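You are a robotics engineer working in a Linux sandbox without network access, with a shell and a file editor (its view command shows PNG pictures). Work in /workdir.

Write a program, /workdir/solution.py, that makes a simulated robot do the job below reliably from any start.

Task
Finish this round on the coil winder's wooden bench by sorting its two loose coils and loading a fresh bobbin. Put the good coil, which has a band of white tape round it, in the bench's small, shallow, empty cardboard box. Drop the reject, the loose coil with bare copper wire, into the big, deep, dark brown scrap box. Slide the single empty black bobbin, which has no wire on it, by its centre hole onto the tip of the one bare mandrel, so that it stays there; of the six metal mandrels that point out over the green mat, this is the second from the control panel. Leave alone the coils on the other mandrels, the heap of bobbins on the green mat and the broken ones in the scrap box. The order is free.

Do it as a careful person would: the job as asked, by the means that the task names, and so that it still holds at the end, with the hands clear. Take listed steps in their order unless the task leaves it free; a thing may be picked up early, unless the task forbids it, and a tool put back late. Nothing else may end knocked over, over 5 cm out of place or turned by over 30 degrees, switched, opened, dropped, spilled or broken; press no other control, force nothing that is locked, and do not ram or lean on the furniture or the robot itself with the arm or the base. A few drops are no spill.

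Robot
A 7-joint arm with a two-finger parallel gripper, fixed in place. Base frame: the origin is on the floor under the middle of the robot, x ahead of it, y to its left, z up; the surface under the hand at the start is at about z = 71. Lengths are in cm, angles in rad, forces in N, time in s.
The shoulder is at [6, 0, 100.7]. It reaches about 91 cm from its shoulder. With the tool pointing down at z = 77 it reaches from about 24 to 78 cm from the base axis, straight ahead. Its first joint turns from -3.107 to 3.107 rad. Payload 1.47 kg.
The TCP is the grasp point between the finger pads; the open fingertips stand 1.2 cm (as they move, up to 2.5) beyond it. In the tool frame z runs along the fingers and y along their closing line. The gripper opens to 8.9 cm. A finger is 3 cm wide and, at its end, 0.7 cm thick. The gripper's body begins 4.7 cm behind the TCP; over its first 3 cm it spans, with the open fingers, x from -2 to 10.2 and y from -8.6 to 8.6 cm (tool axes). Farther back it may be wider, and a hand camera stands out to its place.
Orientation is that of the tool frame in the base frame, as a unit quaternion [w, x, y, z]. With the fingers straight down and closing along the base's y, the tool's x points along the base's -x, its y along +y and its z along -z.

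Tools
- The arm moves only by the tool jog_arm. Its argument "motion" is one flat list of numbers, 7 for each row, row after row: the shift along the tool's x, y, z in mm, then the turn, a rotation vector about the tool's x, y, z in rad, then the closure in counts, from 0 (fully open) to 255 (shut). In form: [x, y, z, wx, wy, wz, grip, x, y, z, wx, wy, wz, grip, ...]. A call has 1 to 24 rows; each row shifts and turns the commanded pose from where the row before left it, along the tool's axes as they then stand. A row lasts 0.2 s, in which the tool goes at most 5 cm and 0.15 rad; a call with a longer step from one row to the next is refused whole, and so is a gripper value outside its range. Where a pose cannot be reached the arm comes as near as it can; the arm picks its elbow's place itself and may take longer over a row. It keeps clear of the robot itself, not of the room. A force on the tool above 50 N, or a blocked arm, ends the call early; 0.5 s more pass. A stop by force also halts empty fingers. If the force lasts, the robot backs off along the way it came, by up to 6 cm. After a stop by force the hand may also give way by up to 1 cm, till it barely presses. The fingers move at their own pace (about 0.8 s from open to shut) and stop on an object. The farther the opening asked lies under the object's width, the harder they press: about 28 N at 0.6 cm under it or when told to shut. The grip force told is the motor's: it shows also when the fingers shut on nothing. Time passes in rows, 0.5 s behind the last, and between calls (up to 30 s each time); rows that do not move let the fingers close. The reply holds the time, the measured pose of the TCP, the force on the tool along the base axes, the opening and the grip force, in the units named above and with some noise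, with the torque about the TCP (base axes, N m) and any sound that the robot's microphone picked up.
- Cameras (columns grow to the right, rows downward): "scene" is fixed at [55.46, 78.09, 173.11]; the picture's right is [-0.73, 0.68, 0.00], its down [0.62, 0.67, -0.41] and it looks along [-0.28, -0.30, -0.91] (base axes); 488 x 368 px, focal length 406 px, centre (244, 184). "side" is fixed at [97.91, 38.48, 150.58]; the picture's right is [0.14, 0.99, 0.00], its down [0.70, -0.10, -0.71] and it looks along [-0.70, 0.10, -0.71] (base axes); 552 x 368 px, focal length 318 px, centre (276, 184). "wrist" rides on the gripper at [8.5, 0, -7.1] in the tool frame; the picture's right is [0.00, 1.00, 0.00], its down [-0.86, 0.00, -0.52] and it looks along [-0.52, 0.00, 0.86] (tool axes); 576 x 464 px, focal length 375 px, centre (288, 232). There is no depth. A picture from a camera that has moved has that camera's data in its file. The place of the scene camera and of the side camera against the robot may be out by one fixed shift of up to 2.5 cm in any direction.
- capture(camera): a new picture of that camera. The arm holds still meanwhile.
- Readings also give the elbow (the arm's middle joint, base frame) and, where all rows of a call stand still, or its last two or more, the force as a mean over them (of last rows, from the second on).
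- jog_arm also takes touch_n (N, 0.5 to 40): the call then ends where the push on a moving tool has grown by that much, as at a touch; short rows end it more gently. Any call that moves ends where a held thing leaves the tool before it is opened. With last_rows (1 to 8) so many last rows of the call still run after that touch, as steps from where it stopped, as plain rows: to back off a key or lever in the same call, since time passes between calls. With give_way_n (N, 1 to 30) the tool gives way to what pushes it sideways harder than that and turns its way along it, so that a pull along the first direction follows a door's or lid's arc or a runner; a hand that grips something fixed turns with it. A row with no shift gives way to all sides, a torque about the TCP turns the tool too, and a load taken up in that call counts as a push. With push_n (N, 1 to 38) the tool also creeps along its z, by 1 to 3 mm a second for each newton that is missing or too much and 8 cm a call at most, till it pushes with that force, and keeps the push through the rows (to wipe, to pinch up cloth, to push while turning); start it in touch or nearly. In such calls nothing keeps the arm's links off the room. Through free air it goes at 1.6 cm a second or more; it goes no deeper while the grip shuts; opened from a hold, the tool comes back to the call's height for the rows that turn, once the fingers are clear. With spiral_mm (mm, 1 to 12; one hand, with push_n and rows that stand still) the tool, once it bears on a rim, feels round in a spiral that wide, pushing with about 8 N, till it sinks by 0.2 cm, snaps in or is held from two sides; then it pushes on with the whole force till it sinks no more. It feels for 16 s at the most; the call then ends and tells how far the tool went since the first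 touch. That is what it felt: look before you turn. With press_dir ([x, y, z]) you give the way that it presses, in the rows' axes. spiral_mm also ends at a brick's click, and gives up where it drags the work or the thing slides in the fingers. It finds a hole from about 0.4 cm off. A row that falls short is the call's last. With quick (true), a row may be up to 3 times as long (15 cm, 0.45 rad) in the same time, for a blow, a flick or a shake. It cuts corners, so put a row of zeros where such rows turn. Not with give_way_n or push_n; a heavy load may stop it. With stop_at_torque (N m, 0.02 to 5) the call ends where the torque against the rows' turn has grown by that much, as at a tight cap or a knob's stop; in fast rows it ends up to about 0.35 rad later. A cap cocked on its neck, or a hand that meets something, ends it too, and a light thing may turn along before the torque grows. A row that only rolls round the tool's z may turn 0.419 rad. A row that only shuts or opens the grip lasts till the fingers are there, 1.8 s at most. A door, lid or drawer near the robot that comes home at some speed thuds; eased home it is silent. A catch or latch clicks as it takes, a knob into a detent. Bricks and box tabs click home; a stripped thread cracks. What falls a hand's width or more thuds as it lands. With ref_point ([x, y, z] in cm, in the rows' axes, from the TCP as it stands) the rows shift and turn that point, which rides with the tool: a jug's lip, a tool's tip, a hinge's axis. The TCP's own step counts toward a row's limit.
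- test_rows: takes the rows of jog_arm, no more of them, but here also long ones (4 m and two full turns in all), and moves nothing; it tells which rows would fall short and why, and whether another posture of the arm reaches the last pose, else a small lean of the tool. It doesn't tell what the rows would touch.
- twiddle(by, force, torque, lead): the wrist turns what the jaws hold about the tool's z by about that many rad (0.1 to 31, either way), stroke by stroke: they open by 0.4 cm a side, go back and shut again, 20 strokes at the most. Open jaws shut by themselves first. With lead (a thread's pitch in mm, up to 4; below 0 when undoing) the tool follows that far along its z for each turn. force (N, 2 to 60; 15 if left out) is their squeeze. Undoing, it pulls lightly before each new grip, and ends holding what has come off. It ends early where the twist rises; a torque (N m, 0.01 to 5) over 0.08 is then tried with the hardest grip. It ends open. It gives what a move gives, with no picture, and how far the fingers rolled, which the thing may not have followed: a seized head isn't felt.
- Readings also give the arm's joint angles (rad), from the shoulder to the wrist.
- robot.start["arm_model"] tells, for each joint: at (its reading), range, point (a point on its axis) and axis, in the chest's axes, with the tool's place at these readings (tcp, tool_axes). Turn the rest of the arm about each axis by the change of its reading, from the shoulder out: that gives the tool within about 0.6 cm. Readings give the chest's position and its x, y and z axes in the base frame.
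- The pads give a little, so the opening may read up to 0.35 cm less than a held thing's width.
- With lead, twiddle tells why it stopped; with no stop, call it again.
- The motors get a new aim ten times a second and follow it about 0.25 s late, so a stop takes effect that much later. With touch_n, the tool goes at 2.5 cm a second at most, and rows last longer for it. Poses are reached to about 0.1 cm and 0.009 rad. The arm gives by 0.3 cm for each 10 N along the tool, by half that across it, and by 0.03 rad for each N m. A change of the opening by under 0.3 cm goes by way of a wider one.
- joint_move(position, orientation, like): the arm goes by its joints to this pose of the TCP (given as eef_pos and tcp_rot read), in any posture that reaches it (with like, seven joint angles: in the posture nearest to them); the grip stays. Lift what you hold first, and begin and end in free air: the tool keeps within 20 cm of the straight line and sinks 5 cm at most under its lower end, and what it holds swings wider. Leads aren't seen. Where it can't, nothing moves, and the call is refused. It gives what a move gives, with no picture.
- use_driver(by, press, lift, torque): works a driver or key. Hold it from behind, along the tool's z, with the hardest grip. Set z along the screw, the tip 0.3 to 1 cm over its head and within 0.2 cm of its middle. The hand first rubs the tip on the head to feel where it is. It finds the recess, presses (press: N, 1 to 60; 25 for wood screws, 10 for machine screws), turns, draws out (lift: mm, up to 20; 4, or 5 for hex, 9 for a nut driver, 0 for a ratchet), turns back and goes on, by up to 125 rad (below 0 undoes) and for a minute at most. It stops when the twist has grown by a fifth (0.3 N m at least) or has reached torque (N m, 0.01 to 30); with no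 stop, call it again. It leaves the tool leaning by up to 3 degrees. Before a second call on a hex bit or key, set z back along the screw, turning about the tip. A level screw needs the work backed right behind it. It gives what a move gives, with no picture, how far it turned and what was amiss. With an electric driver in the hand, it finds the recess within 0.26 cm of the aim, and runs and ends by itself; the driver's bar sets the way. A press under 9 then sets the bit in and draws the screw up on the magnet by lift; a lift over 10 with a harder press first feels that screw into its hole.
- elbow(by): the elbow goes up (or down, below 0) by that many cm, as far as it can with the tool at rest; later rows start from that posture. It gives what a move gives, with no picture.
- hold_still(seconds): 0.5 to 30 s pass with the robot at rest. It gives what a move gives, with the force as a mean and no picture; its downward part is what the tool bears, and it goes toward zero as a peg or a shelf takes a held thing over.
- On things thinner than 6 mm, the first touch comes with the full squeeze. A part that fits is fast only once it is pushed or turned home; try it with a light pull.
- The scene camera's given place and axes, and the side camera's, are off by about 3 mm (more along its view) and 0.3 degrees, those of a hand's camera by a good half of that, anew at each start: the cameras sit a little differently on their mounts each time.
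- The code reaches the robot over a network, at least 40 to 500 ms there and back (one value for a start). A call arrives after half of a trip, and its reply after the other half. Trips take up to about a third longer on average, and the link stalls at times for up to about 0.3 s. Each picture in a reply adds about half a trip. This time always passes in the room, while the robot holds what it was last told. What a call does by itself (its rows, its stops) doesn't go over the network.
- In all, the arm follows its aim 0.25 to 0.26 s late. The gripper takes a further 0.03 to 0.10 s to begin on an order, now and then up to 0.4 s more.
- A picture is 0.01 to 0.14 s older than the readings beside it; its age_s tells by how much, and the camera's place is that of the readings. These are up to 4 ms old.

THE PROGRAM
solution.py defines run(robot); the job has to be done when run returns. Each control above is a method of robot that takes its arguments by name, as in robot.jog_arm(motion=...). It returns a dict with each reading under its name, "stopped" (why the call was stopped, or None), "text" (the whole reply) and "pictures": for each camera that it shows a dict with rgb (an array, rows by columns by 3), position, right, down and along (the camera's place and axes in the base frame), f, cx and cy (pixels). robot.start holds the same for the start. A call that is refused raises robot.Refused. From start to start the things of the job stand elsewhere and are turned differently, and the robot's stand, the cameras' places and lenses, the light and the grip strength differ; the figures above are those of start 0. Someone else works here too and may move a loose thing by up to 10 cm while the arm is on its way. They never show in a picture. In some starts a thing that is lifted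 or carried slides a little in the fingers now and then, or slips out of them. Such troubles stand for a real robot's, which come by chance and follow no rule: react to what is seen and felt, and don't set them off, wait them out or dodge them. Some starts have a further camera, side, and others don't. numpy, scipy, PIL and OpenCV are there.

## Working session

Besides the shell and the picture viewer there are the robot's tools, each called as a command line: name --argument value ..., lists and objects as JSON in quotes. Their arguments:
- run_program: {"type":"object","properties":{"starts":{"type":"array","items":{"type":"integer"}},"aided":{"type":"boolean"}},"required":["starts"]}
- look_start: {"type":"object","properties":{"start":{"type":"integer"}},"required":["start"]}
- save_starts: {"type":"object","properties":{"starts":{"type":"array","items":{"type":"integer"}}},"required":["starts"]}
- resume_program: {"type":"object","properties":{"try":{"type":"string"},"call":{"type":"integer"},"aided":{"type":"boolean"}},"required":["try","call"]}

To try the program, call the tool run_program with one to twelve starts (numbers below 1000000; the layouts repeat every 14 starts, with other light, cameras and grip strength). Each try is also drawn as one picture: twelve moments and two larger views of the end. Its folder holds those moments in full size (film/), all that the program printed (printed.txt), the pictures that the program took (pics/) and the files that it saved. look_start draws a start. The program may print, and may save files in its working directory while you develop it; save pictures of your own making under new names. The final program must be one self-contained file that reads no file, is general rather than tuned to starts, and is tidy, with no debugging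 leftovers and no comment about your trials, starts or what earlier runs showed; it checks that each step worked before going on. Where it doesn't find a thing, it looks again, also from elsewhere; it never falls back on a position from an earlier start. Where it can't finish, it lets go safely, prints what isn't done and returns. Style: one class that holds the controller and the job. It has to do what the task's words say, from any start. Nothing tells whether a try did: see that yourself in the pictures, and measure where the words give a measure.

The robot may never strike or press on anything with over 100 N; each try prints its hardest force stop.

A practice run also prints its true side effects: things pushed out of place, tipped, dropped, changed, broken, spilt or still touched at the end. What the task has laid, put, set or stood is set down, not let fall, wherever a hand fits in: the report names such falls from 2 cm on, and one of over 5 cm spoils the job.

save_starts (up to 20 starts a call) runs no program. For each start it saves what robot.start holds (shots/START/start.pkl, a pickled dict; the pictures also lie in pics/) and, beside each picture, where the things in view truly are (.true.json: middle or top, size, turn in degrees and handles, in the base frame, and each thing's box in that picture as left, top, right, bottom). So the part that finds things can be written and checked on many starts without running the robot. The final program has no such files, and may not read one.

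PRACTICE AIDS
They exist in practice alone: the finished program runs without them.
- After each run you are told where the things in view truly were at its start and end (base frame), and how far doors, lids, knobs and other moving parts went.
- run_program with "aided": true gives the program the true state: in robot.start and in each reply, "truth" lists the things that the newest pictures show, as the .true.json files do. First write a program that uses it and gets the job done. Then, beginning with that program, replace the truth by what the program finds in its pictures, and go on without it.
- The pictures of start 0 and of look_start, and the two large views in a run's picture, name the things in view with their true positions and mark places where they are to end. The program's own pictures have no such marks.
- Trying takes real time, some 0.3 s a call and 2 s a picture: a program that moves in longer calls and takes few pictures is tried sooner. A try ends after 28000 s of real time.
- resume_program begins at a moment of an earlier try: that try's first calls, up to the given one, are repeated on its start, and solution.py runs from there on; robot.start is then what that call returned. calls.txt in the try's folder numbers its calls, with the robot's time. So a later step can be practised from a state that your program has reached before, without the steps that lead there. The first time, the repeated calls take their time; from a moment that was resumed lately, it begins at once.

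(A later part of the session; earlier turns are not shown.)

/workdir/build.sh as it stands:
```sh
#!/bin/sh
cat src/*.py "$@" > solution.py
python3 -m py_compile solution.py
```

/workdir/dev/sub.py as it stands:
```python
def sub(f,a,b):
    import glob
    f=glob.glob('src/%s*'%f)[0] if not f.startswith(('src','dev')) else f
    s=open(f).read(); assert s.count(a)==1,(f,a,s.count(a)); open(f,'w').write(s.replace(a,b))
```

```bash
cd /workdir && cat src/40_vision.py; cat dev/log.py dev/sub.py dev/t_rim.py
```

```text
# ---------------------------------------------------------------- pictures

def project(picture, points):
    """The column and the row of each point."""
    offset = points - picture.position
    across = np.stack([offset @ picture.right, offset @ picture.down], -1)
    depth = np.maximum(offset @ picture.along, 0.5)[..., None]
    return across * picture.f / depth + [picture.cx - 0.5, picture.cy - 0.5]


def sample(picture, image, grid):
    """The image's values at a grid of points, and 0 outside it."""
    return cv2.remap(image, project(picture, grid).astype(np.float32), None, cv2.INTER_LINEAR)


def painted(picture, faces):
    """A map of labels, with the outline of each face (label, points) painted over those before it."""
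    labels = np.zeros(picture.free.shape, np.uint8)
    for label, points in faces:
        cv2.fillConvexPoly(labels, cv2.convexHull(np.int32(16 * project(picture, points))), label, shift=4)
    return labels


def placed(faces, pose):
    return [(label, pose[0] + points @ pose[1].T) for label, points in faces]


def finger_faces(gap):
    """Outlines in the tool frame that cover the fingers, their links and a part between them."""
    tip, pad = finger_length(gap), gap / 2
    finger = np.vstack([cuboid((-1.65, 1.65), (pad - 0.15, pad + 0.8), [tip + 0.15]),
                        cuboid((-1.65, 1.65), (pad - 0.15, pad + 1.5), (tip - 1.5, tip - 5.2))])
    link = np.vstack([cuboid((-1.9, 1.9), (pad + 0.1, pad + 1.9), (tip - 3.6, tip - 5.2)),
                      cuboid((-1.9, 1.9), (pad, 5.6 + 0.36 * gap), [-5])])
    held = [(1, cuboid((-1.7, 1.7), (-pad, pad), (0.3, 3)))] if gap < 3.2 else []
    return held + [(1, piece * [1, side, 1]) for piece in (finger, link) for side in (1, -1)]


def prepared(shown, pose=None, gap=None):
    """A camera's picture with its log brightness, two tints that shade does not change, and a mask of
    what the fingers leave free."""
    picture = SimpleNamespace(**shown)
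    red, green, blue = cv2.split(np.log(cv2.GaussianBlur(np.float32(picture.rgb), (0, 0), 0.7) + 3))
    picture.light, picture.warmth, picture.greenness = green, red - blue, green - red
    picture.free = np.ones_like(green)
    if pose is not None:
        picture.free -= painted(picture, placed(finger_faces(gap), pose))
    return picture


def window(picture, images, zoom, points=None):
    """The picture, cut to the points' extent and resized, with these images as its channels."""
    low, high = np.zeros(2), np.array(picture.free.shape[::-1])
    if points is not None:
        pixels = project(picture, points)
        low, high = np.clip(pixels.min(0), low, high - 8), np.clip(pixels.max(0), low, high)
    (left, top), (right, bottom) = np.int32(low), np.int32(np.maximum(high, low + 8))
    view = SimpleNamespace(**vars(picture))
    view.f, view.cx, view.cy = zoom * picture.f, zoom * (picture.cx - left), zoom * (picture.cy - top)
    view.free, *view.channels = (cv2.resize(image[top:bottom, left:right], None, fx=zoom, fy=zoom)
                                 for image in [picture.free, *images])
    return view


def ramp(values, low, high):
    return np.clip((values - low) / (high - low), 0, 1)


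def best_fit(score, guesses, steps):
    """The numbers with the highest score, climbed to from the best of the guesses, and that score."""
    best = np.array(max(guesses, key=score), float)
    for scale in (1, 0.4):
        simplex = best + scale * np.vstack([np.zeros(len(best)), np.diag(steps)])
        fit = minimize(lambda numbers: -score(numbers), best, method="Nelder-Mead",
                       options=dict(initial_simplex=simplex, xatol=0.05 * min(steps), fatol=np.inf))
        best = fit.x
    return best, -fit.fun


# ---------------------------------------------------------------- the mat

def mat_pattern(step):
    """A grid round the mat's front corner, and the greenness and light of wood, tape strips and mat on it."""
    xs, ys = np.arange(-4, 34, step) + step / 2, np.arange(-4, 7, step) + step / 2
    regions = ((xs > 0) & (ys[:, None] > 0)) * np.where((2.7 < xs) & (xs < 28.1), 1, 2)
    return xs, ys, np.float32([(-0.2, 0), (0.2, 0.3), (0.6, 0)])[regions]


def mat_image(picture):
    light = cv2.blur(picture.light, (5, 5))
    return np.dstack([np.clip(picture.greenness, -0.2, 0.6), 0.5 * np.clip(light - np.median(light), -0.2, 0.8)])


def fit_mat(pictures, corner, yaw):
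    """The mat's corner and yaw, refined from a guess, and the correlation of its pattern with the pictures."""
    xs, ys, pattern = mat_pattern(0.2)
    images = [np.dstack([mat_image(picture), picture.free]) for picture in pictures]

    def match(numbers):
        grid = level_grid(np.r_[numbers[:2], MAT_Z], numbers[2] / 20, xs, ys)
        seen = np.array([sample(picture, image, grid) for picture, image in zip(pictures, images)])
        free = seen[..., 2] > 0.99
        if free.sum() < 0.4 * free[0].size:
            return 0
        found, wanted = (values - values.mean(0) for values in (seen[free][:, :2], pattern[free.nonzero()[1:]]))
        return np.sum(found * wanted) / (np.linalg.norm(found) * np.linalg.norm(wanted) + 1e-6)

    guesses = [np.r_[corner[:2] + shift, 20 * yaw] for shift in product(np.linspace(-3, 3, 5), repeat=2)]
    numbers, quality = best_fit(match, guesses, (0.6, 0.6, 0.4))
    return np.r_[numbers[:2], MAT_Z], numbers[2] / 20, quality


def find_mat(picture):
    """The same with no guess: the pattern is searched for all round the robot."""
    xs, ys, pattern = mat_pattern(0.5)
    image, found = mat_image(picture), []
    for yaw in np.radians(np.arange(0, 360, 3)):
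        grid = level_grid(MAT_Z * UP, yaw, np.arange(-70, 90, 0.5), np.arange(25, 100, 0.5))
        matches = cv2.matchTemplate(sample(picture, image, grid), pattern, cv2.TM_CCOEFF_NORMED)
        _, match, _, (column, row) = cv2.minMaxLoc(matches)
        found.append((match, yaw, grid[row, column] - xs[0] * heading(yaw) - ys[0] * heading(yaw + QUARTER)))
    _, yaw, corner = max(found, key=lambda option: option[0])
    return fit_mat([picture], corner, yaw)


# ---------------------------------------------------------------- the boxes

def box_outline(shape, centre, yaw):
    """The corners of a box's rim, foot and hanging flaps."""
    (ix, iy), (ox, oy) = np.divide(shape.inner, 2), np.divide(shape.outer, 2)
    flap = shape.rim - min(ix, iy)
    corners = [(ix + 0.6, iy, shape.rim), (ix, iy + 0.6, shape.rim), (ix + 0.3, iy + 0.3, BENCH_Z),
               (ox, iy, flap), (ix, oy, flap)]
    corners = np.vstack([np.multiply(corners, (x, y, 1)) for x, y in product((1, -1), repeat=2)])
    return [centre[0], centre[1], 0] + corners @ turn(yaw * UP).T


def fit_box(pictures, wood, shape, guesses, others=()):
    """The box whose outline holds the most cardboard, which has a warmer tint than the wood.  Its
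    quality is the share of cardboard just inside the outline less that just outside."""
    views = []
    for picture in pictures:
        hidden = painted(picture, [(1, box_outline(box, box.centre, box.yaw)) for box in others])
        free = picture.free * (1 - hidden)
        views.append(window(picture, [(ramp(picture.warmth - wood, 0.02, 0.12) - 0.5) * free, free], 0.5))

    def outlines(numbers):
        faces = [(1, box_outline(shape, numbers, numbers[2] / 10))]
        return [(view, painted(view, faces)) for view in views]

    def score(numbers):
        return sum(np.sum(view.channels[0] * inside) for view, inside in outlines(numbers))

    numbers, _ = best_fit(score, [(centre[0], centre[1], 10 * yaw) for centre, yaw in guesses], (1, 1, 1))
    sums, band = np.zeros((2, 2)), np.ones((9, 9))
    for view, inside in outlines(numbers):
        sides = inside - cv2.erode(inside, band), cv2.dilate(inside, band) - inside
        sums += [[np.sum(channel * side) for channel in view.channels] for side in sides]
    inner, outer = sums[:, 0] / (sums[:, 1] + 50)
    box = SimpleNamespace(**vars(shape))
    box.centre, box.yaw, box.quality = np.r_[numbers[:2], shape.rim], numbers[2] / 10, inner - outer
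    return box


def find_box(pictures, wood, shape, places, others=()):
    """The same, searched for at a grid of places and in any yaw."""
    near = fit_box(pictures, wood, shape, [(place, 0) for place in places.reshape(-1, 3)], others).centre
    fits = [fit_box(pictures, wood, shape, [(near, yaw)], others) for yaw in np.arange(4) * np.pi / 4]
    return max(fits, key=lambda box: box.quality)


# ---------------------------------------------------------------- coils and bobbins

def seen_points(picture, z):
    """Where the rays of every fourth pixel meet this level."""
    rows, columns = np.mgrid[2:picture.free.shape[0]:4, 2:picture.free.shape[1]:4][..., None]
    rays = picture.f * picture.along + (columns - picture.cx) * picture.right + (rows - picture.cy) * picture.down
    return picture.position + rays * (z - picture.position[2]) / np.minimum(rays[..., 2:], -1e-3)


def on_ground(picture, ground, even=True):
    """The picture with only the ground left free, and with maps of what stands out from it.  `wire` is
    coppery and `shade` darker; `marked` is coppery, colder or, on evenly lit ground, much darker."""
    view, green = SimpleNamespace(**vars(picture)), ramp(picture.greenness, 0.3, 0.6)
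    view.free = picture.free * cv2.resize(np.float32(ground), picture.free.shape[::-1], interpolation=cv2.INTER_NEAREST)
    plain, light = picture.warmth[view.free > green], picture.light + 0.6 * green
    tint = picture.warmth - (np.median(plain) if plain.size else 0)
    level = cv2.blur(light * view.free, (121, 121)) / (cv2.blur(view.free, (121, 121)) + 1e-6)
    view.wire, view.shade = ramp(tint, 0.25, 0.55), level - light - green * np.minimum(level - light, 0.2)
    view.marked = np.max([view.wire, ramp(-tint, 0.08, 0.28) * (1 - green), even * ramp(view.shade, 0.4, 0.75)], axis=0)
    return view


def spots(view, grid):
    """The points of a level grid at which a part-sized marked patch stands by itself."""
    step = np.linalg.norm(grid[0, 1] - grid[0, 0])
    distance = np.hypot(*np.mgrid[-3.2:3.3:step, -3.2:3.3:step])
    maps = np.dstack([sample(view, image, grid) for image in (view.marked * view.free, view.free)])
    middle, ring = (cv2.filter2D(maps, -1, np.float32(mask) / mask.sum())
                    for mask in (distance < 1.05, np.abs(distance - 2.7) < 0.4))
    score = middle[..., 0] / np.maximum(middle[..., 1], 0.8) - 1.5 * ring[..., 0] / (ring[..., 1] + 0.02)
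    score = cv2.GaussianBlur(np.where(ring[..., 1] > 0.3, score, 0), (0, 0), 0.4 / step)
    peaks = (score > 0.45) & (score == cv2.dilate(score, np.uint8(distance < 2.2)))
    return list(grid[peaks][np.argsort(-score[peaks])])


def rounded(size, radius, levels):
    """The outline of a rectangle with round corners, at each of the levels."""
    corner = np.divide(size, 2) - radius + radius * heading(np.linspace(0, QUARTER, 5))[:, :2]
    return np.array([(*point * side, z) for point in corner for side in product((1, -1), repeat=2) for z in levels])


# A part's faces, with z along its hole, and which of them are alike in the maps marked, wire and shade.
GROUND, SHADOW, FAR_FLANGE, CORE, NEAR_FLANGE, STRIP, HOLE = range(7)
PART_FACES = [(FAR_FLANGE, rounded(FLANGE, 0.8, (-0.95, -0.87))), (CORE, rounded((1.65, 1.65), 0.6, (-0.87, 0.87))),
              (NEAR_FLANGE, rounded(FLANGE, 0.8, (0.87, 0.95))), (STRIP, cuboid((-1.2, 1.2), (-0.53, 0.53), [0.95])),
              (HOLE, cuboid((-0.4, 0.4), (-0.4, 0.4), [0.95]))]
ALIKE = np.array([(0, 1, 2, 2, 2, 3, 2), (0, 0, 1, 2, 0, 0, 0), range(7)])
SHADOW_DISC = 1.5 * heading(np.arange(12) * np.pi / 6)


def part_labels(view, pose, floor):
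    """The faces of a coil or bobbin in this pose, and its shadow, as the view would show them."""
    height = (view.position - pose[0]) @ pose[1][:, 2]
    faces = placed([(label, points * [1, 1, np.sign(height)]) for label, points in PART_FACES], pose)
    if abs(height) < PART_HEIGHT / 2:
        faces = [faces[0], (FAR_FLANGE, faces[2][1]), faces[1]]
    return painted(view, [(SHADOW, SHADOW_DISC + [*pose[0][:2], floor]), *faces])


def part_pose(floor, x, y, yaw, roll=None):
    """The pose of a part that stands on an end or, given a roll, lies with its hole along the yaw."""
    if roll is None:
        return np.array([x, y, floor + PART_HEIGHT / 2]), turn(yaw * UP)
    axes = np.column_stack([heading(yaw + QUARTER), UP, heading(yaw)]) @ turn(roll * UP)
    return np.array([x, y, floor + FLANGE[0] / 2]), axes


def fit_part(view, near, floor):
    """The coil or bobbin near this point, or None.  Its pose is the one that explains the most of the
    picture when each face has a colour of its own; `looks` tells how like each kind its core is."""
    zoom = np.clip(25 * np.linalg.norm(near - view.position) / view.f, 1, 3)
    extent = near + cuboid((-2.1, 2.1), (-2.1, 2.1), (-1.5, 1.5))
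    view = window(view, [view.marked, view.wire, 0.5 * view.shade], zoom, extent)
    free = view.free > 0.5
    marked, wire, shade = (np.float64(channel[free]) for channel in view.channels)
    if marked.sum() < 100:
        return None
    values = np.array([marked - marked.mean(), wire - wire.mean(), shade - shade.mean()])

    def explained(trial):
        labels = part_labels(view, part_pose(floor, *trial), floor)[free]
        counts = np.bincount(labels, minlength=7)
        return sum(np.sum(np.bincount(groups, np.bincount(labels, row, 7)) ** 2 / (np.bincount(groups, counts) + 1e-3))
                   for groups, row in zip(ALIKE, values)) / np.sum(values ** 2)

    fits, yaws, rolls = [], np.arange(12) * np.pi / 12, np.arange(4) * np.pi / 4
    places = near[:2] + 0.5 * np.array(list(product((-1, 0, 1), repeat=2)))
    for turns in (list(product(yaws)), *(list(product(some, rolls)) for some in np.split(yaws, 4))):
        guesses, steps = [(*place, *angles) for place in places for angles in turns], (0.3, 0.3, 0.2, 0.3)
        best, _ = best_fit(explained, guesses, steps[:len(guesses[0])])
        fits.append(best_fit(explained, [best] + [(*best[:2], *angles) for angles in turns], steps[:len(best)]))
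    numbers, quality = max(fits, key=lambda fit: fit[1])
    centre, axes = part_pose(floor, *numbers)
    body = part_labels(view, (centre, axes), floor)
    core, labels = cv2.erode(np.uint8(body == CORE), np.ones((3, 3)))[free] > 0, body[free]
    cover = marked[labels > SHADOW].sum() / max(np.sum(body > SHADOW), 1)
    if quality < 0.55 or cover < 0.4 or np.linalg.norm((centre - near)[:2]) > 1.4:
        return None
    part = SimpleNamespace(centre=centre, axis=axes[:, 2], yaw=numbers[2], lying=len(numbers) > 3)
    part.floor, part.looks = floor, None
    if core.any():
        bare = wire[core].mean()
        brightness = np.median(shade[labels == GROUND]) - np.percentile(shade[core], 40)
        pale = ramp(brightness, -0.3, 0.0) if part.lying else ramp(brightness, -0.8, -0.3)
        part.looks = {REJECT: bare, GOOD: (1 - bare) * pale, BOBBIN: (1 - bare) * (1 - pale)}
    return part


# ---------------------------------------------------------------- the mandrel and the bobbin at it

def strokes(*chains):
    """The chains of points and their mirror images in y, cut into pieces of 2 mm at most."""
    pieces = []
    for chain in chains:
        for start, end in zip(chain, chain[1:]):
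            points = np.linspace(start, end, int(np.linalg.norm(np.subtract(end, start)) / 0.2) + 2)
            pieces += zip(points, points[1:])
    return np.vstack([pieces, np.multiply(pieces, (1, -1, 1))])


def slopes(picture, points):
    """A window round the points, whose channels are the colour's slopes to the right and downward."""
    view = window(picture, [np.float32(picture.rgb)], 3, points)
    colour = cv2.GaussianBlur(view.channels[0], (0, 0), 2.4)
    view.channels = [cv2.Sobel(colour, -1, *way) / (colour.mean() + 10) for way in ((1, 0), (0, 1))]
    return view


def sharpness(view, outlines):
    """How strongly the colour changes across the pieces of each outline."""
    ends = project(view, outlines).astype(np.float32)
    along = ends[..., 1, :] - ends[..., 0, :]
    along /= np.linalg.norm(along, axis=-1, keepdims=True) + 1e-6
    rightward, downward = (cv2.remap(channel, ends.mean(-2), None, cv2.INTER_LINEAR) for channel in view.channels)
    return np.sqrt(np.linalg.norm(rightward * along[..., 1:] - downward * along[..., :1], axis=-1)).mean(1)


def fit_edges(views, outline_at, ranges):
    """The numbers, searched on the grid of these ranges and then refined, whose outline is the sharpest;
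    and its contrast, which is its sharpness over the grid's mean."""
    def scores(trials):
        outlines = np.array([outline_at(trial) for trial in trials])
        return np.mean([sharpness(view, outlines) for view in views], axis=0)

    grid, steps = np.array(list(product(*ranges))), [values[1] - values[0] for values in ranges]
    coarse = scores(grid)
    fits = [best_fit(lambda trial: scores([trial])[0], [grid[index]], steps) for index in np.argsort(-coarse)[:4]]
    numbers, best = max(fits, key=lambda fit: fit[1])
    return numbers, best / (coarse.mean() + 1e-6)


def fit_mandrel(pictures, near, level):
    """The middle of the mandrel's tip, and the fit's contrast.  The axes `level` have x up and z into it."""
    plate = [(1.35, 1.41, 1.82), (2.45, 1.41, 1.82), (2.45, 1.41, 4)]
    holder = [(1.05, 1.26, 1.88), (-1.14, 1.26, 1.88), (-1.14, 0.7, 1.88)]
    chamfer = [(0.42, 0, 0.4), (0.42, 0.41, 0.4), (0.275, 0.265, 0), (0.275, 0, 0)]
    face = [(0.275, 0.265, 0), (-0.265, 0.265, 0), (-0.265, 0, 0)]
    outline = near + strokes(plate, holder, chamfer, chamfer, face) @ level.T
    views = [slopes(picture, near + cuboid((-3, 4.5), (-3.5, 3.5), (-2, 6)) @ level.T) for picture in pictures]
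    shift, contrast = fit_edges(views, lambda trial: outline + trial, [np.linspace(-1.05, 1.05, 15)] * 3)
    return near + shift, contrast


def bobbin_outline(upright):
    """The edges of a bobbin seen from above its near end, with x up and z into it; its strip upright or across."""
    x, y = (1.23, 1.14) if upright else (1.12, 1.2)
    rim = np.vstack([(x, 0, 0), [x - 0.8, y - 0.8, 0] + 0.8 * heading(np.linspace(0, QUARTER, 7)), (0, y, 0)])
    strip = [[(-1.1, 0.53), (1.1, 0.53)]] if upright else [[(edge, 0), (edge, 1.1)] for edge in (-0.53, 0.53)]
    hole = [(0.42, 0), (0.42, 0.41), (-0.385, 0.41), (-0.385, 0)]
    near_end = [[(*point[:2], -0.95) for point in chain] for chain in (rim * [-1, 1, 1], rim[-3:], *strip, hole, hole)]
    return strokes(*near_end, rim[:-2] + [0, 0, 0.9], [(0.58, 0, 0.87), (0.58, 0.58, 0.87), (0.58, 0.58, 0)])


def fit_bobbin(picture, near, axes):
    """A bobbin whose hole runs about along these axes' z: its centre, its pitch about their y, the contrast."""
    view = slopes(picture, near + cuboid((-3, 3), (-2.2, 2.2), (-2.5, 2.5)) @ axes.T)
    sight = (near - picture.position) / np.linalg.norm(near - picture.position)
    ways = np.array([np.cross(axes[:, 1], sight), axes[:, 1], sight])
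    ranges = np.linspace(-1.12, 1.12, 29), np.linspace(-0.3, 0.3, 7), (-0.5, 0, 0.5), (-0.15, 0, 0.15)

    def fit(outline):
        return fit_edges([view], lambda trial: near + trial[:3] @ ways + outline @ (axes @ pitched(trial[3])).T, ranges)

    numbers, contrast = max(fit(bobbin_outline(True)), fit(bobbin_outline(False)), key=lambda option: option[1])
    return near + numbers[:3] @ ways, numbers[3], contrast




import pickle, sys, builtins, time
def log(*a): builtins.print(*a, file=open("log.txt", "a"))
def print(*a): log("!!", *a); builtins.print(*a) if "NOT" in str(a) or "CRASH" in str(a) or ": done" not in str(a) else None
np.set_printoptions(precision=2, suppress=True, linewidth=200)
def _traced(f, show):
    def g(*a, **k):
        r = f(*a, **k); log("   ." + f.__name__, show(r, *a)); return r
    return g
find_mat = _traced(find_mat, lambda r, *a: "q%.2f" % r[2])
find_box = _traced(find_box, lambda r, *a: "%s %s %.2f q%.2f" % (r.name, r.centre[:2], r.yaw, r.quality))
fit_part = _traced(fit_part, lambda r, *a: r and "%s %.0f ly%d %s" % (r.centre, np.degrees(r.yaw), r.lying, r.looks and np.array([r.looks[k] for k in KINDS])))
fit_mandrel = _traced(fit_mandrel, lambda r, p, near, level: "%s k%.2f" % ((r[0] - near) @ level, r[1]))
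fit_bobbin = _traced(fit_bobbin, lambda r, p, near, axes: "%s pitch %.2f k%.2f" % ((r[0] - near) @ axes, r[1], r[2]))
class Log(CoilRound):
    def __init__(s, robot):
        s.T = {}; s.n = 0; s.clock = 0; s.calls = 0
        super().__init__(robot)
    def note(s, o):
        s.clock = o["clock"]; s.calls += 1
        if o["stopped"]: log("   [stop %.1f]" % s.clock, o["stopped"][:60 if "as was asked" in o["stopped"] else 250], o["eef_pos"], o["finger_gap"])
        super().note(o)
    def picture(s, camera="wrist"):
        o = s.robot.capture(camera=camera); shown = o["pictures"][camera]
        f = sys._getframe(1); tags = []
        while f and f.f_code.co_name != "run": tags.append(f.f_code.co_name); f = f.f_back
        d = dict(shown); d["rgb"] = cv2.imencode(".png", shown["rgb"][..., ::-1])[1]
        d.update(pose=s.pose if camera == "wrist" else None, gap=s.gap, truth=o.get("truth"), tags=tags, clock=s.clock, kind=getattr(s, "kind", None), corner=s.corner, yaw=s.yaw, holding=s.holding, camera=camera, wood=s.wood, tip=s.tip, grip=s.grip, boxes={k: vars(b) for k, b in s.boxes.items()})
        pickle.dump(d, open("p%03d.pkl" % s.n, "wb")); log("  p%03d" % s.n, *[t for t in tags if t not in ("look", "finish")][:3]); s.n += 1
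        return prepared(shown, d["pose"], s.gap)
    def hop(s, pose, joints):
        ok = super().hop(pose, joints)
        if not ok: log("   hop failed", joints, s.joints)
        return ok
    def deliver(s, kind):
        s.kind = kind; log("==", kind, "t=%.0f calls=%d pics=%d" % (s.clock, s.calls, s.n)); super().deliver(kind)
    def travel(s, plans, purpose):
        if not plans: log("   no plans", purpose)
        plan = super().travel(plans, purpose)
        w = np.arccos(-plan[-1][1][2, 2] * 0.999999)
        log("  ", purpose, [i for i, q in enumerate(plans) if q is plan][0], (plan[-1][0] - s.corner + 80 * UP) @ turn(s.yaw * UP), "tw %.1f lean %.2f" % (s.twist(plan[-1]), w), "room %.1f" % clearance(plan[-1:], s.gap, [q for q in s.solids() if distance_to([q], plan[-1][0] + 2 * plan[-1][1][:, 2]) > 0.3])[0], np.array(s.joints))
        return plan
    def press(s, aim, n):
        super().press(aim, n); log("   press", (s.pose[0] - aim[0]) @ aim[1], s.force @ aim[1])
    def measure_box(s, shape):
        r = super().measure_box(shape); log("   contents %.1f" % r.covered, *[c[:2] for c in r.contents]); return r
    def box_stands(s, box):
        r = super().box_stands(box); r or log("!! box moved?"); return r
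    def held_bobbin_offset(s, level):
        r = super().held_bobbin_offset(level); log("   offset", r, s.grip[0], "%.2f" % s.grip[1]); return r
    def depth_on_mandrel(s, level):
        r = super().depth_on_mandrel(level); log("   depth", r); return r
Runner = Log
def run(robot):
    s = Runner(robot)
    try: s.run()
    except Exception:
        import traceback; log(traceback.format_exc()); print("CRASH", traceback.format_exc().splitlines()[-1])
    log("t=%.0f calls=%d pics=%d" % (s.clock, s.calls, s.n))
def sub(f,a,b):
    import glob
    f=glob.glob('src/%s*'%f)[0] if not f.startswith(('src','dev')) else f
    s=open(f).read(); assert s.count(a)==1,(f,a,s.count(a)); open(f,'w').write(s.replace(a,b))
import sys,re; sys.path.insert(0,'dev')
from t_spot import *
im=np.full((600,600,3),255,np.uint8); S=20
P=lambda x,y:(int(250+S*x),int(300+S*y))
for x,y,z,r in m.hand_spheres(2.4):
    if z+r>-9.5 and z-r<-6: cv2.circle(im,P(x,y),int(S*r),(190,190,190),1)
for r in runs('025_*','030_*','01[89]_*'):
    L=open(r+'/log.txt').read().split('\n')
    i=next((i for i,l in enumerate(L) if 'into the scrap' in l),None)
    if i is None: continue
    q=pic(r+'/'+L[i+1].split()[0]+'.pkl'); b=SimpleNamespace(**q.boxes['scrap box'])
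    v=np.array(L[i].split('[')[1].split(']')[0].split(),float); low=q.corner+m.turn(q.yaw*m.UP)@v-80*m.UP; low[2]-=0.3
    touch='[stop' in L[i+2]
    if touch: low=np.array(eval(re.search(r'\[[-\d., ]+\]',L[i+2][14:]).group()))
    if touch and low[2]<75: col=(0,0,255)
    else: col=(255,0,0) if touch else (0,160,0)
    if low[2]>78.5: continue
    ix,iy=np.divide(b.inner,2); C=b.centre+np.array([(ix,iy,0),(ix,-iy,0),(-ix,-iy,0),(-ix,iy,0)])@m.turn(b.yaw*m.UP).T
    T=(C-low)@q.pose[1]; print(r[-10:],touch,'%.2f'%low[2],'rim z',T[:,2].round(1))
    cv2.polylines(im,[np.int32([P(*t[:2]) for t in T])],True,col,1)
for k in range(-10,16,2): cv2.putText(im,str(k),P(k,14.5),0,0.35,(0,0,0)); cv2.putText(im,str(k),P(-12,k),0,0.35,(0,0,0))
save('/tmp/o.png',im)
```

```bash
cd /workdir && python3 - <<'E'
import sys; sys.path.insert(0,'dev')
from sub import sub
sub('20',"(0, 2, -9.5, 3.3), (0, 1.5, -12.5, 3.9)]","(0, 2, -9.5, 3.3), (0, 1.5, -12.5, 3.9), (9.2, 3.3, -8.3, 2.1)]")
sub('20','fill the fingers, the hand and the wrist.','fill the fingers, the hand, its camera and the wrist.')
E
./build.sh dev/log.py && echo ok
```

```text
ok
```

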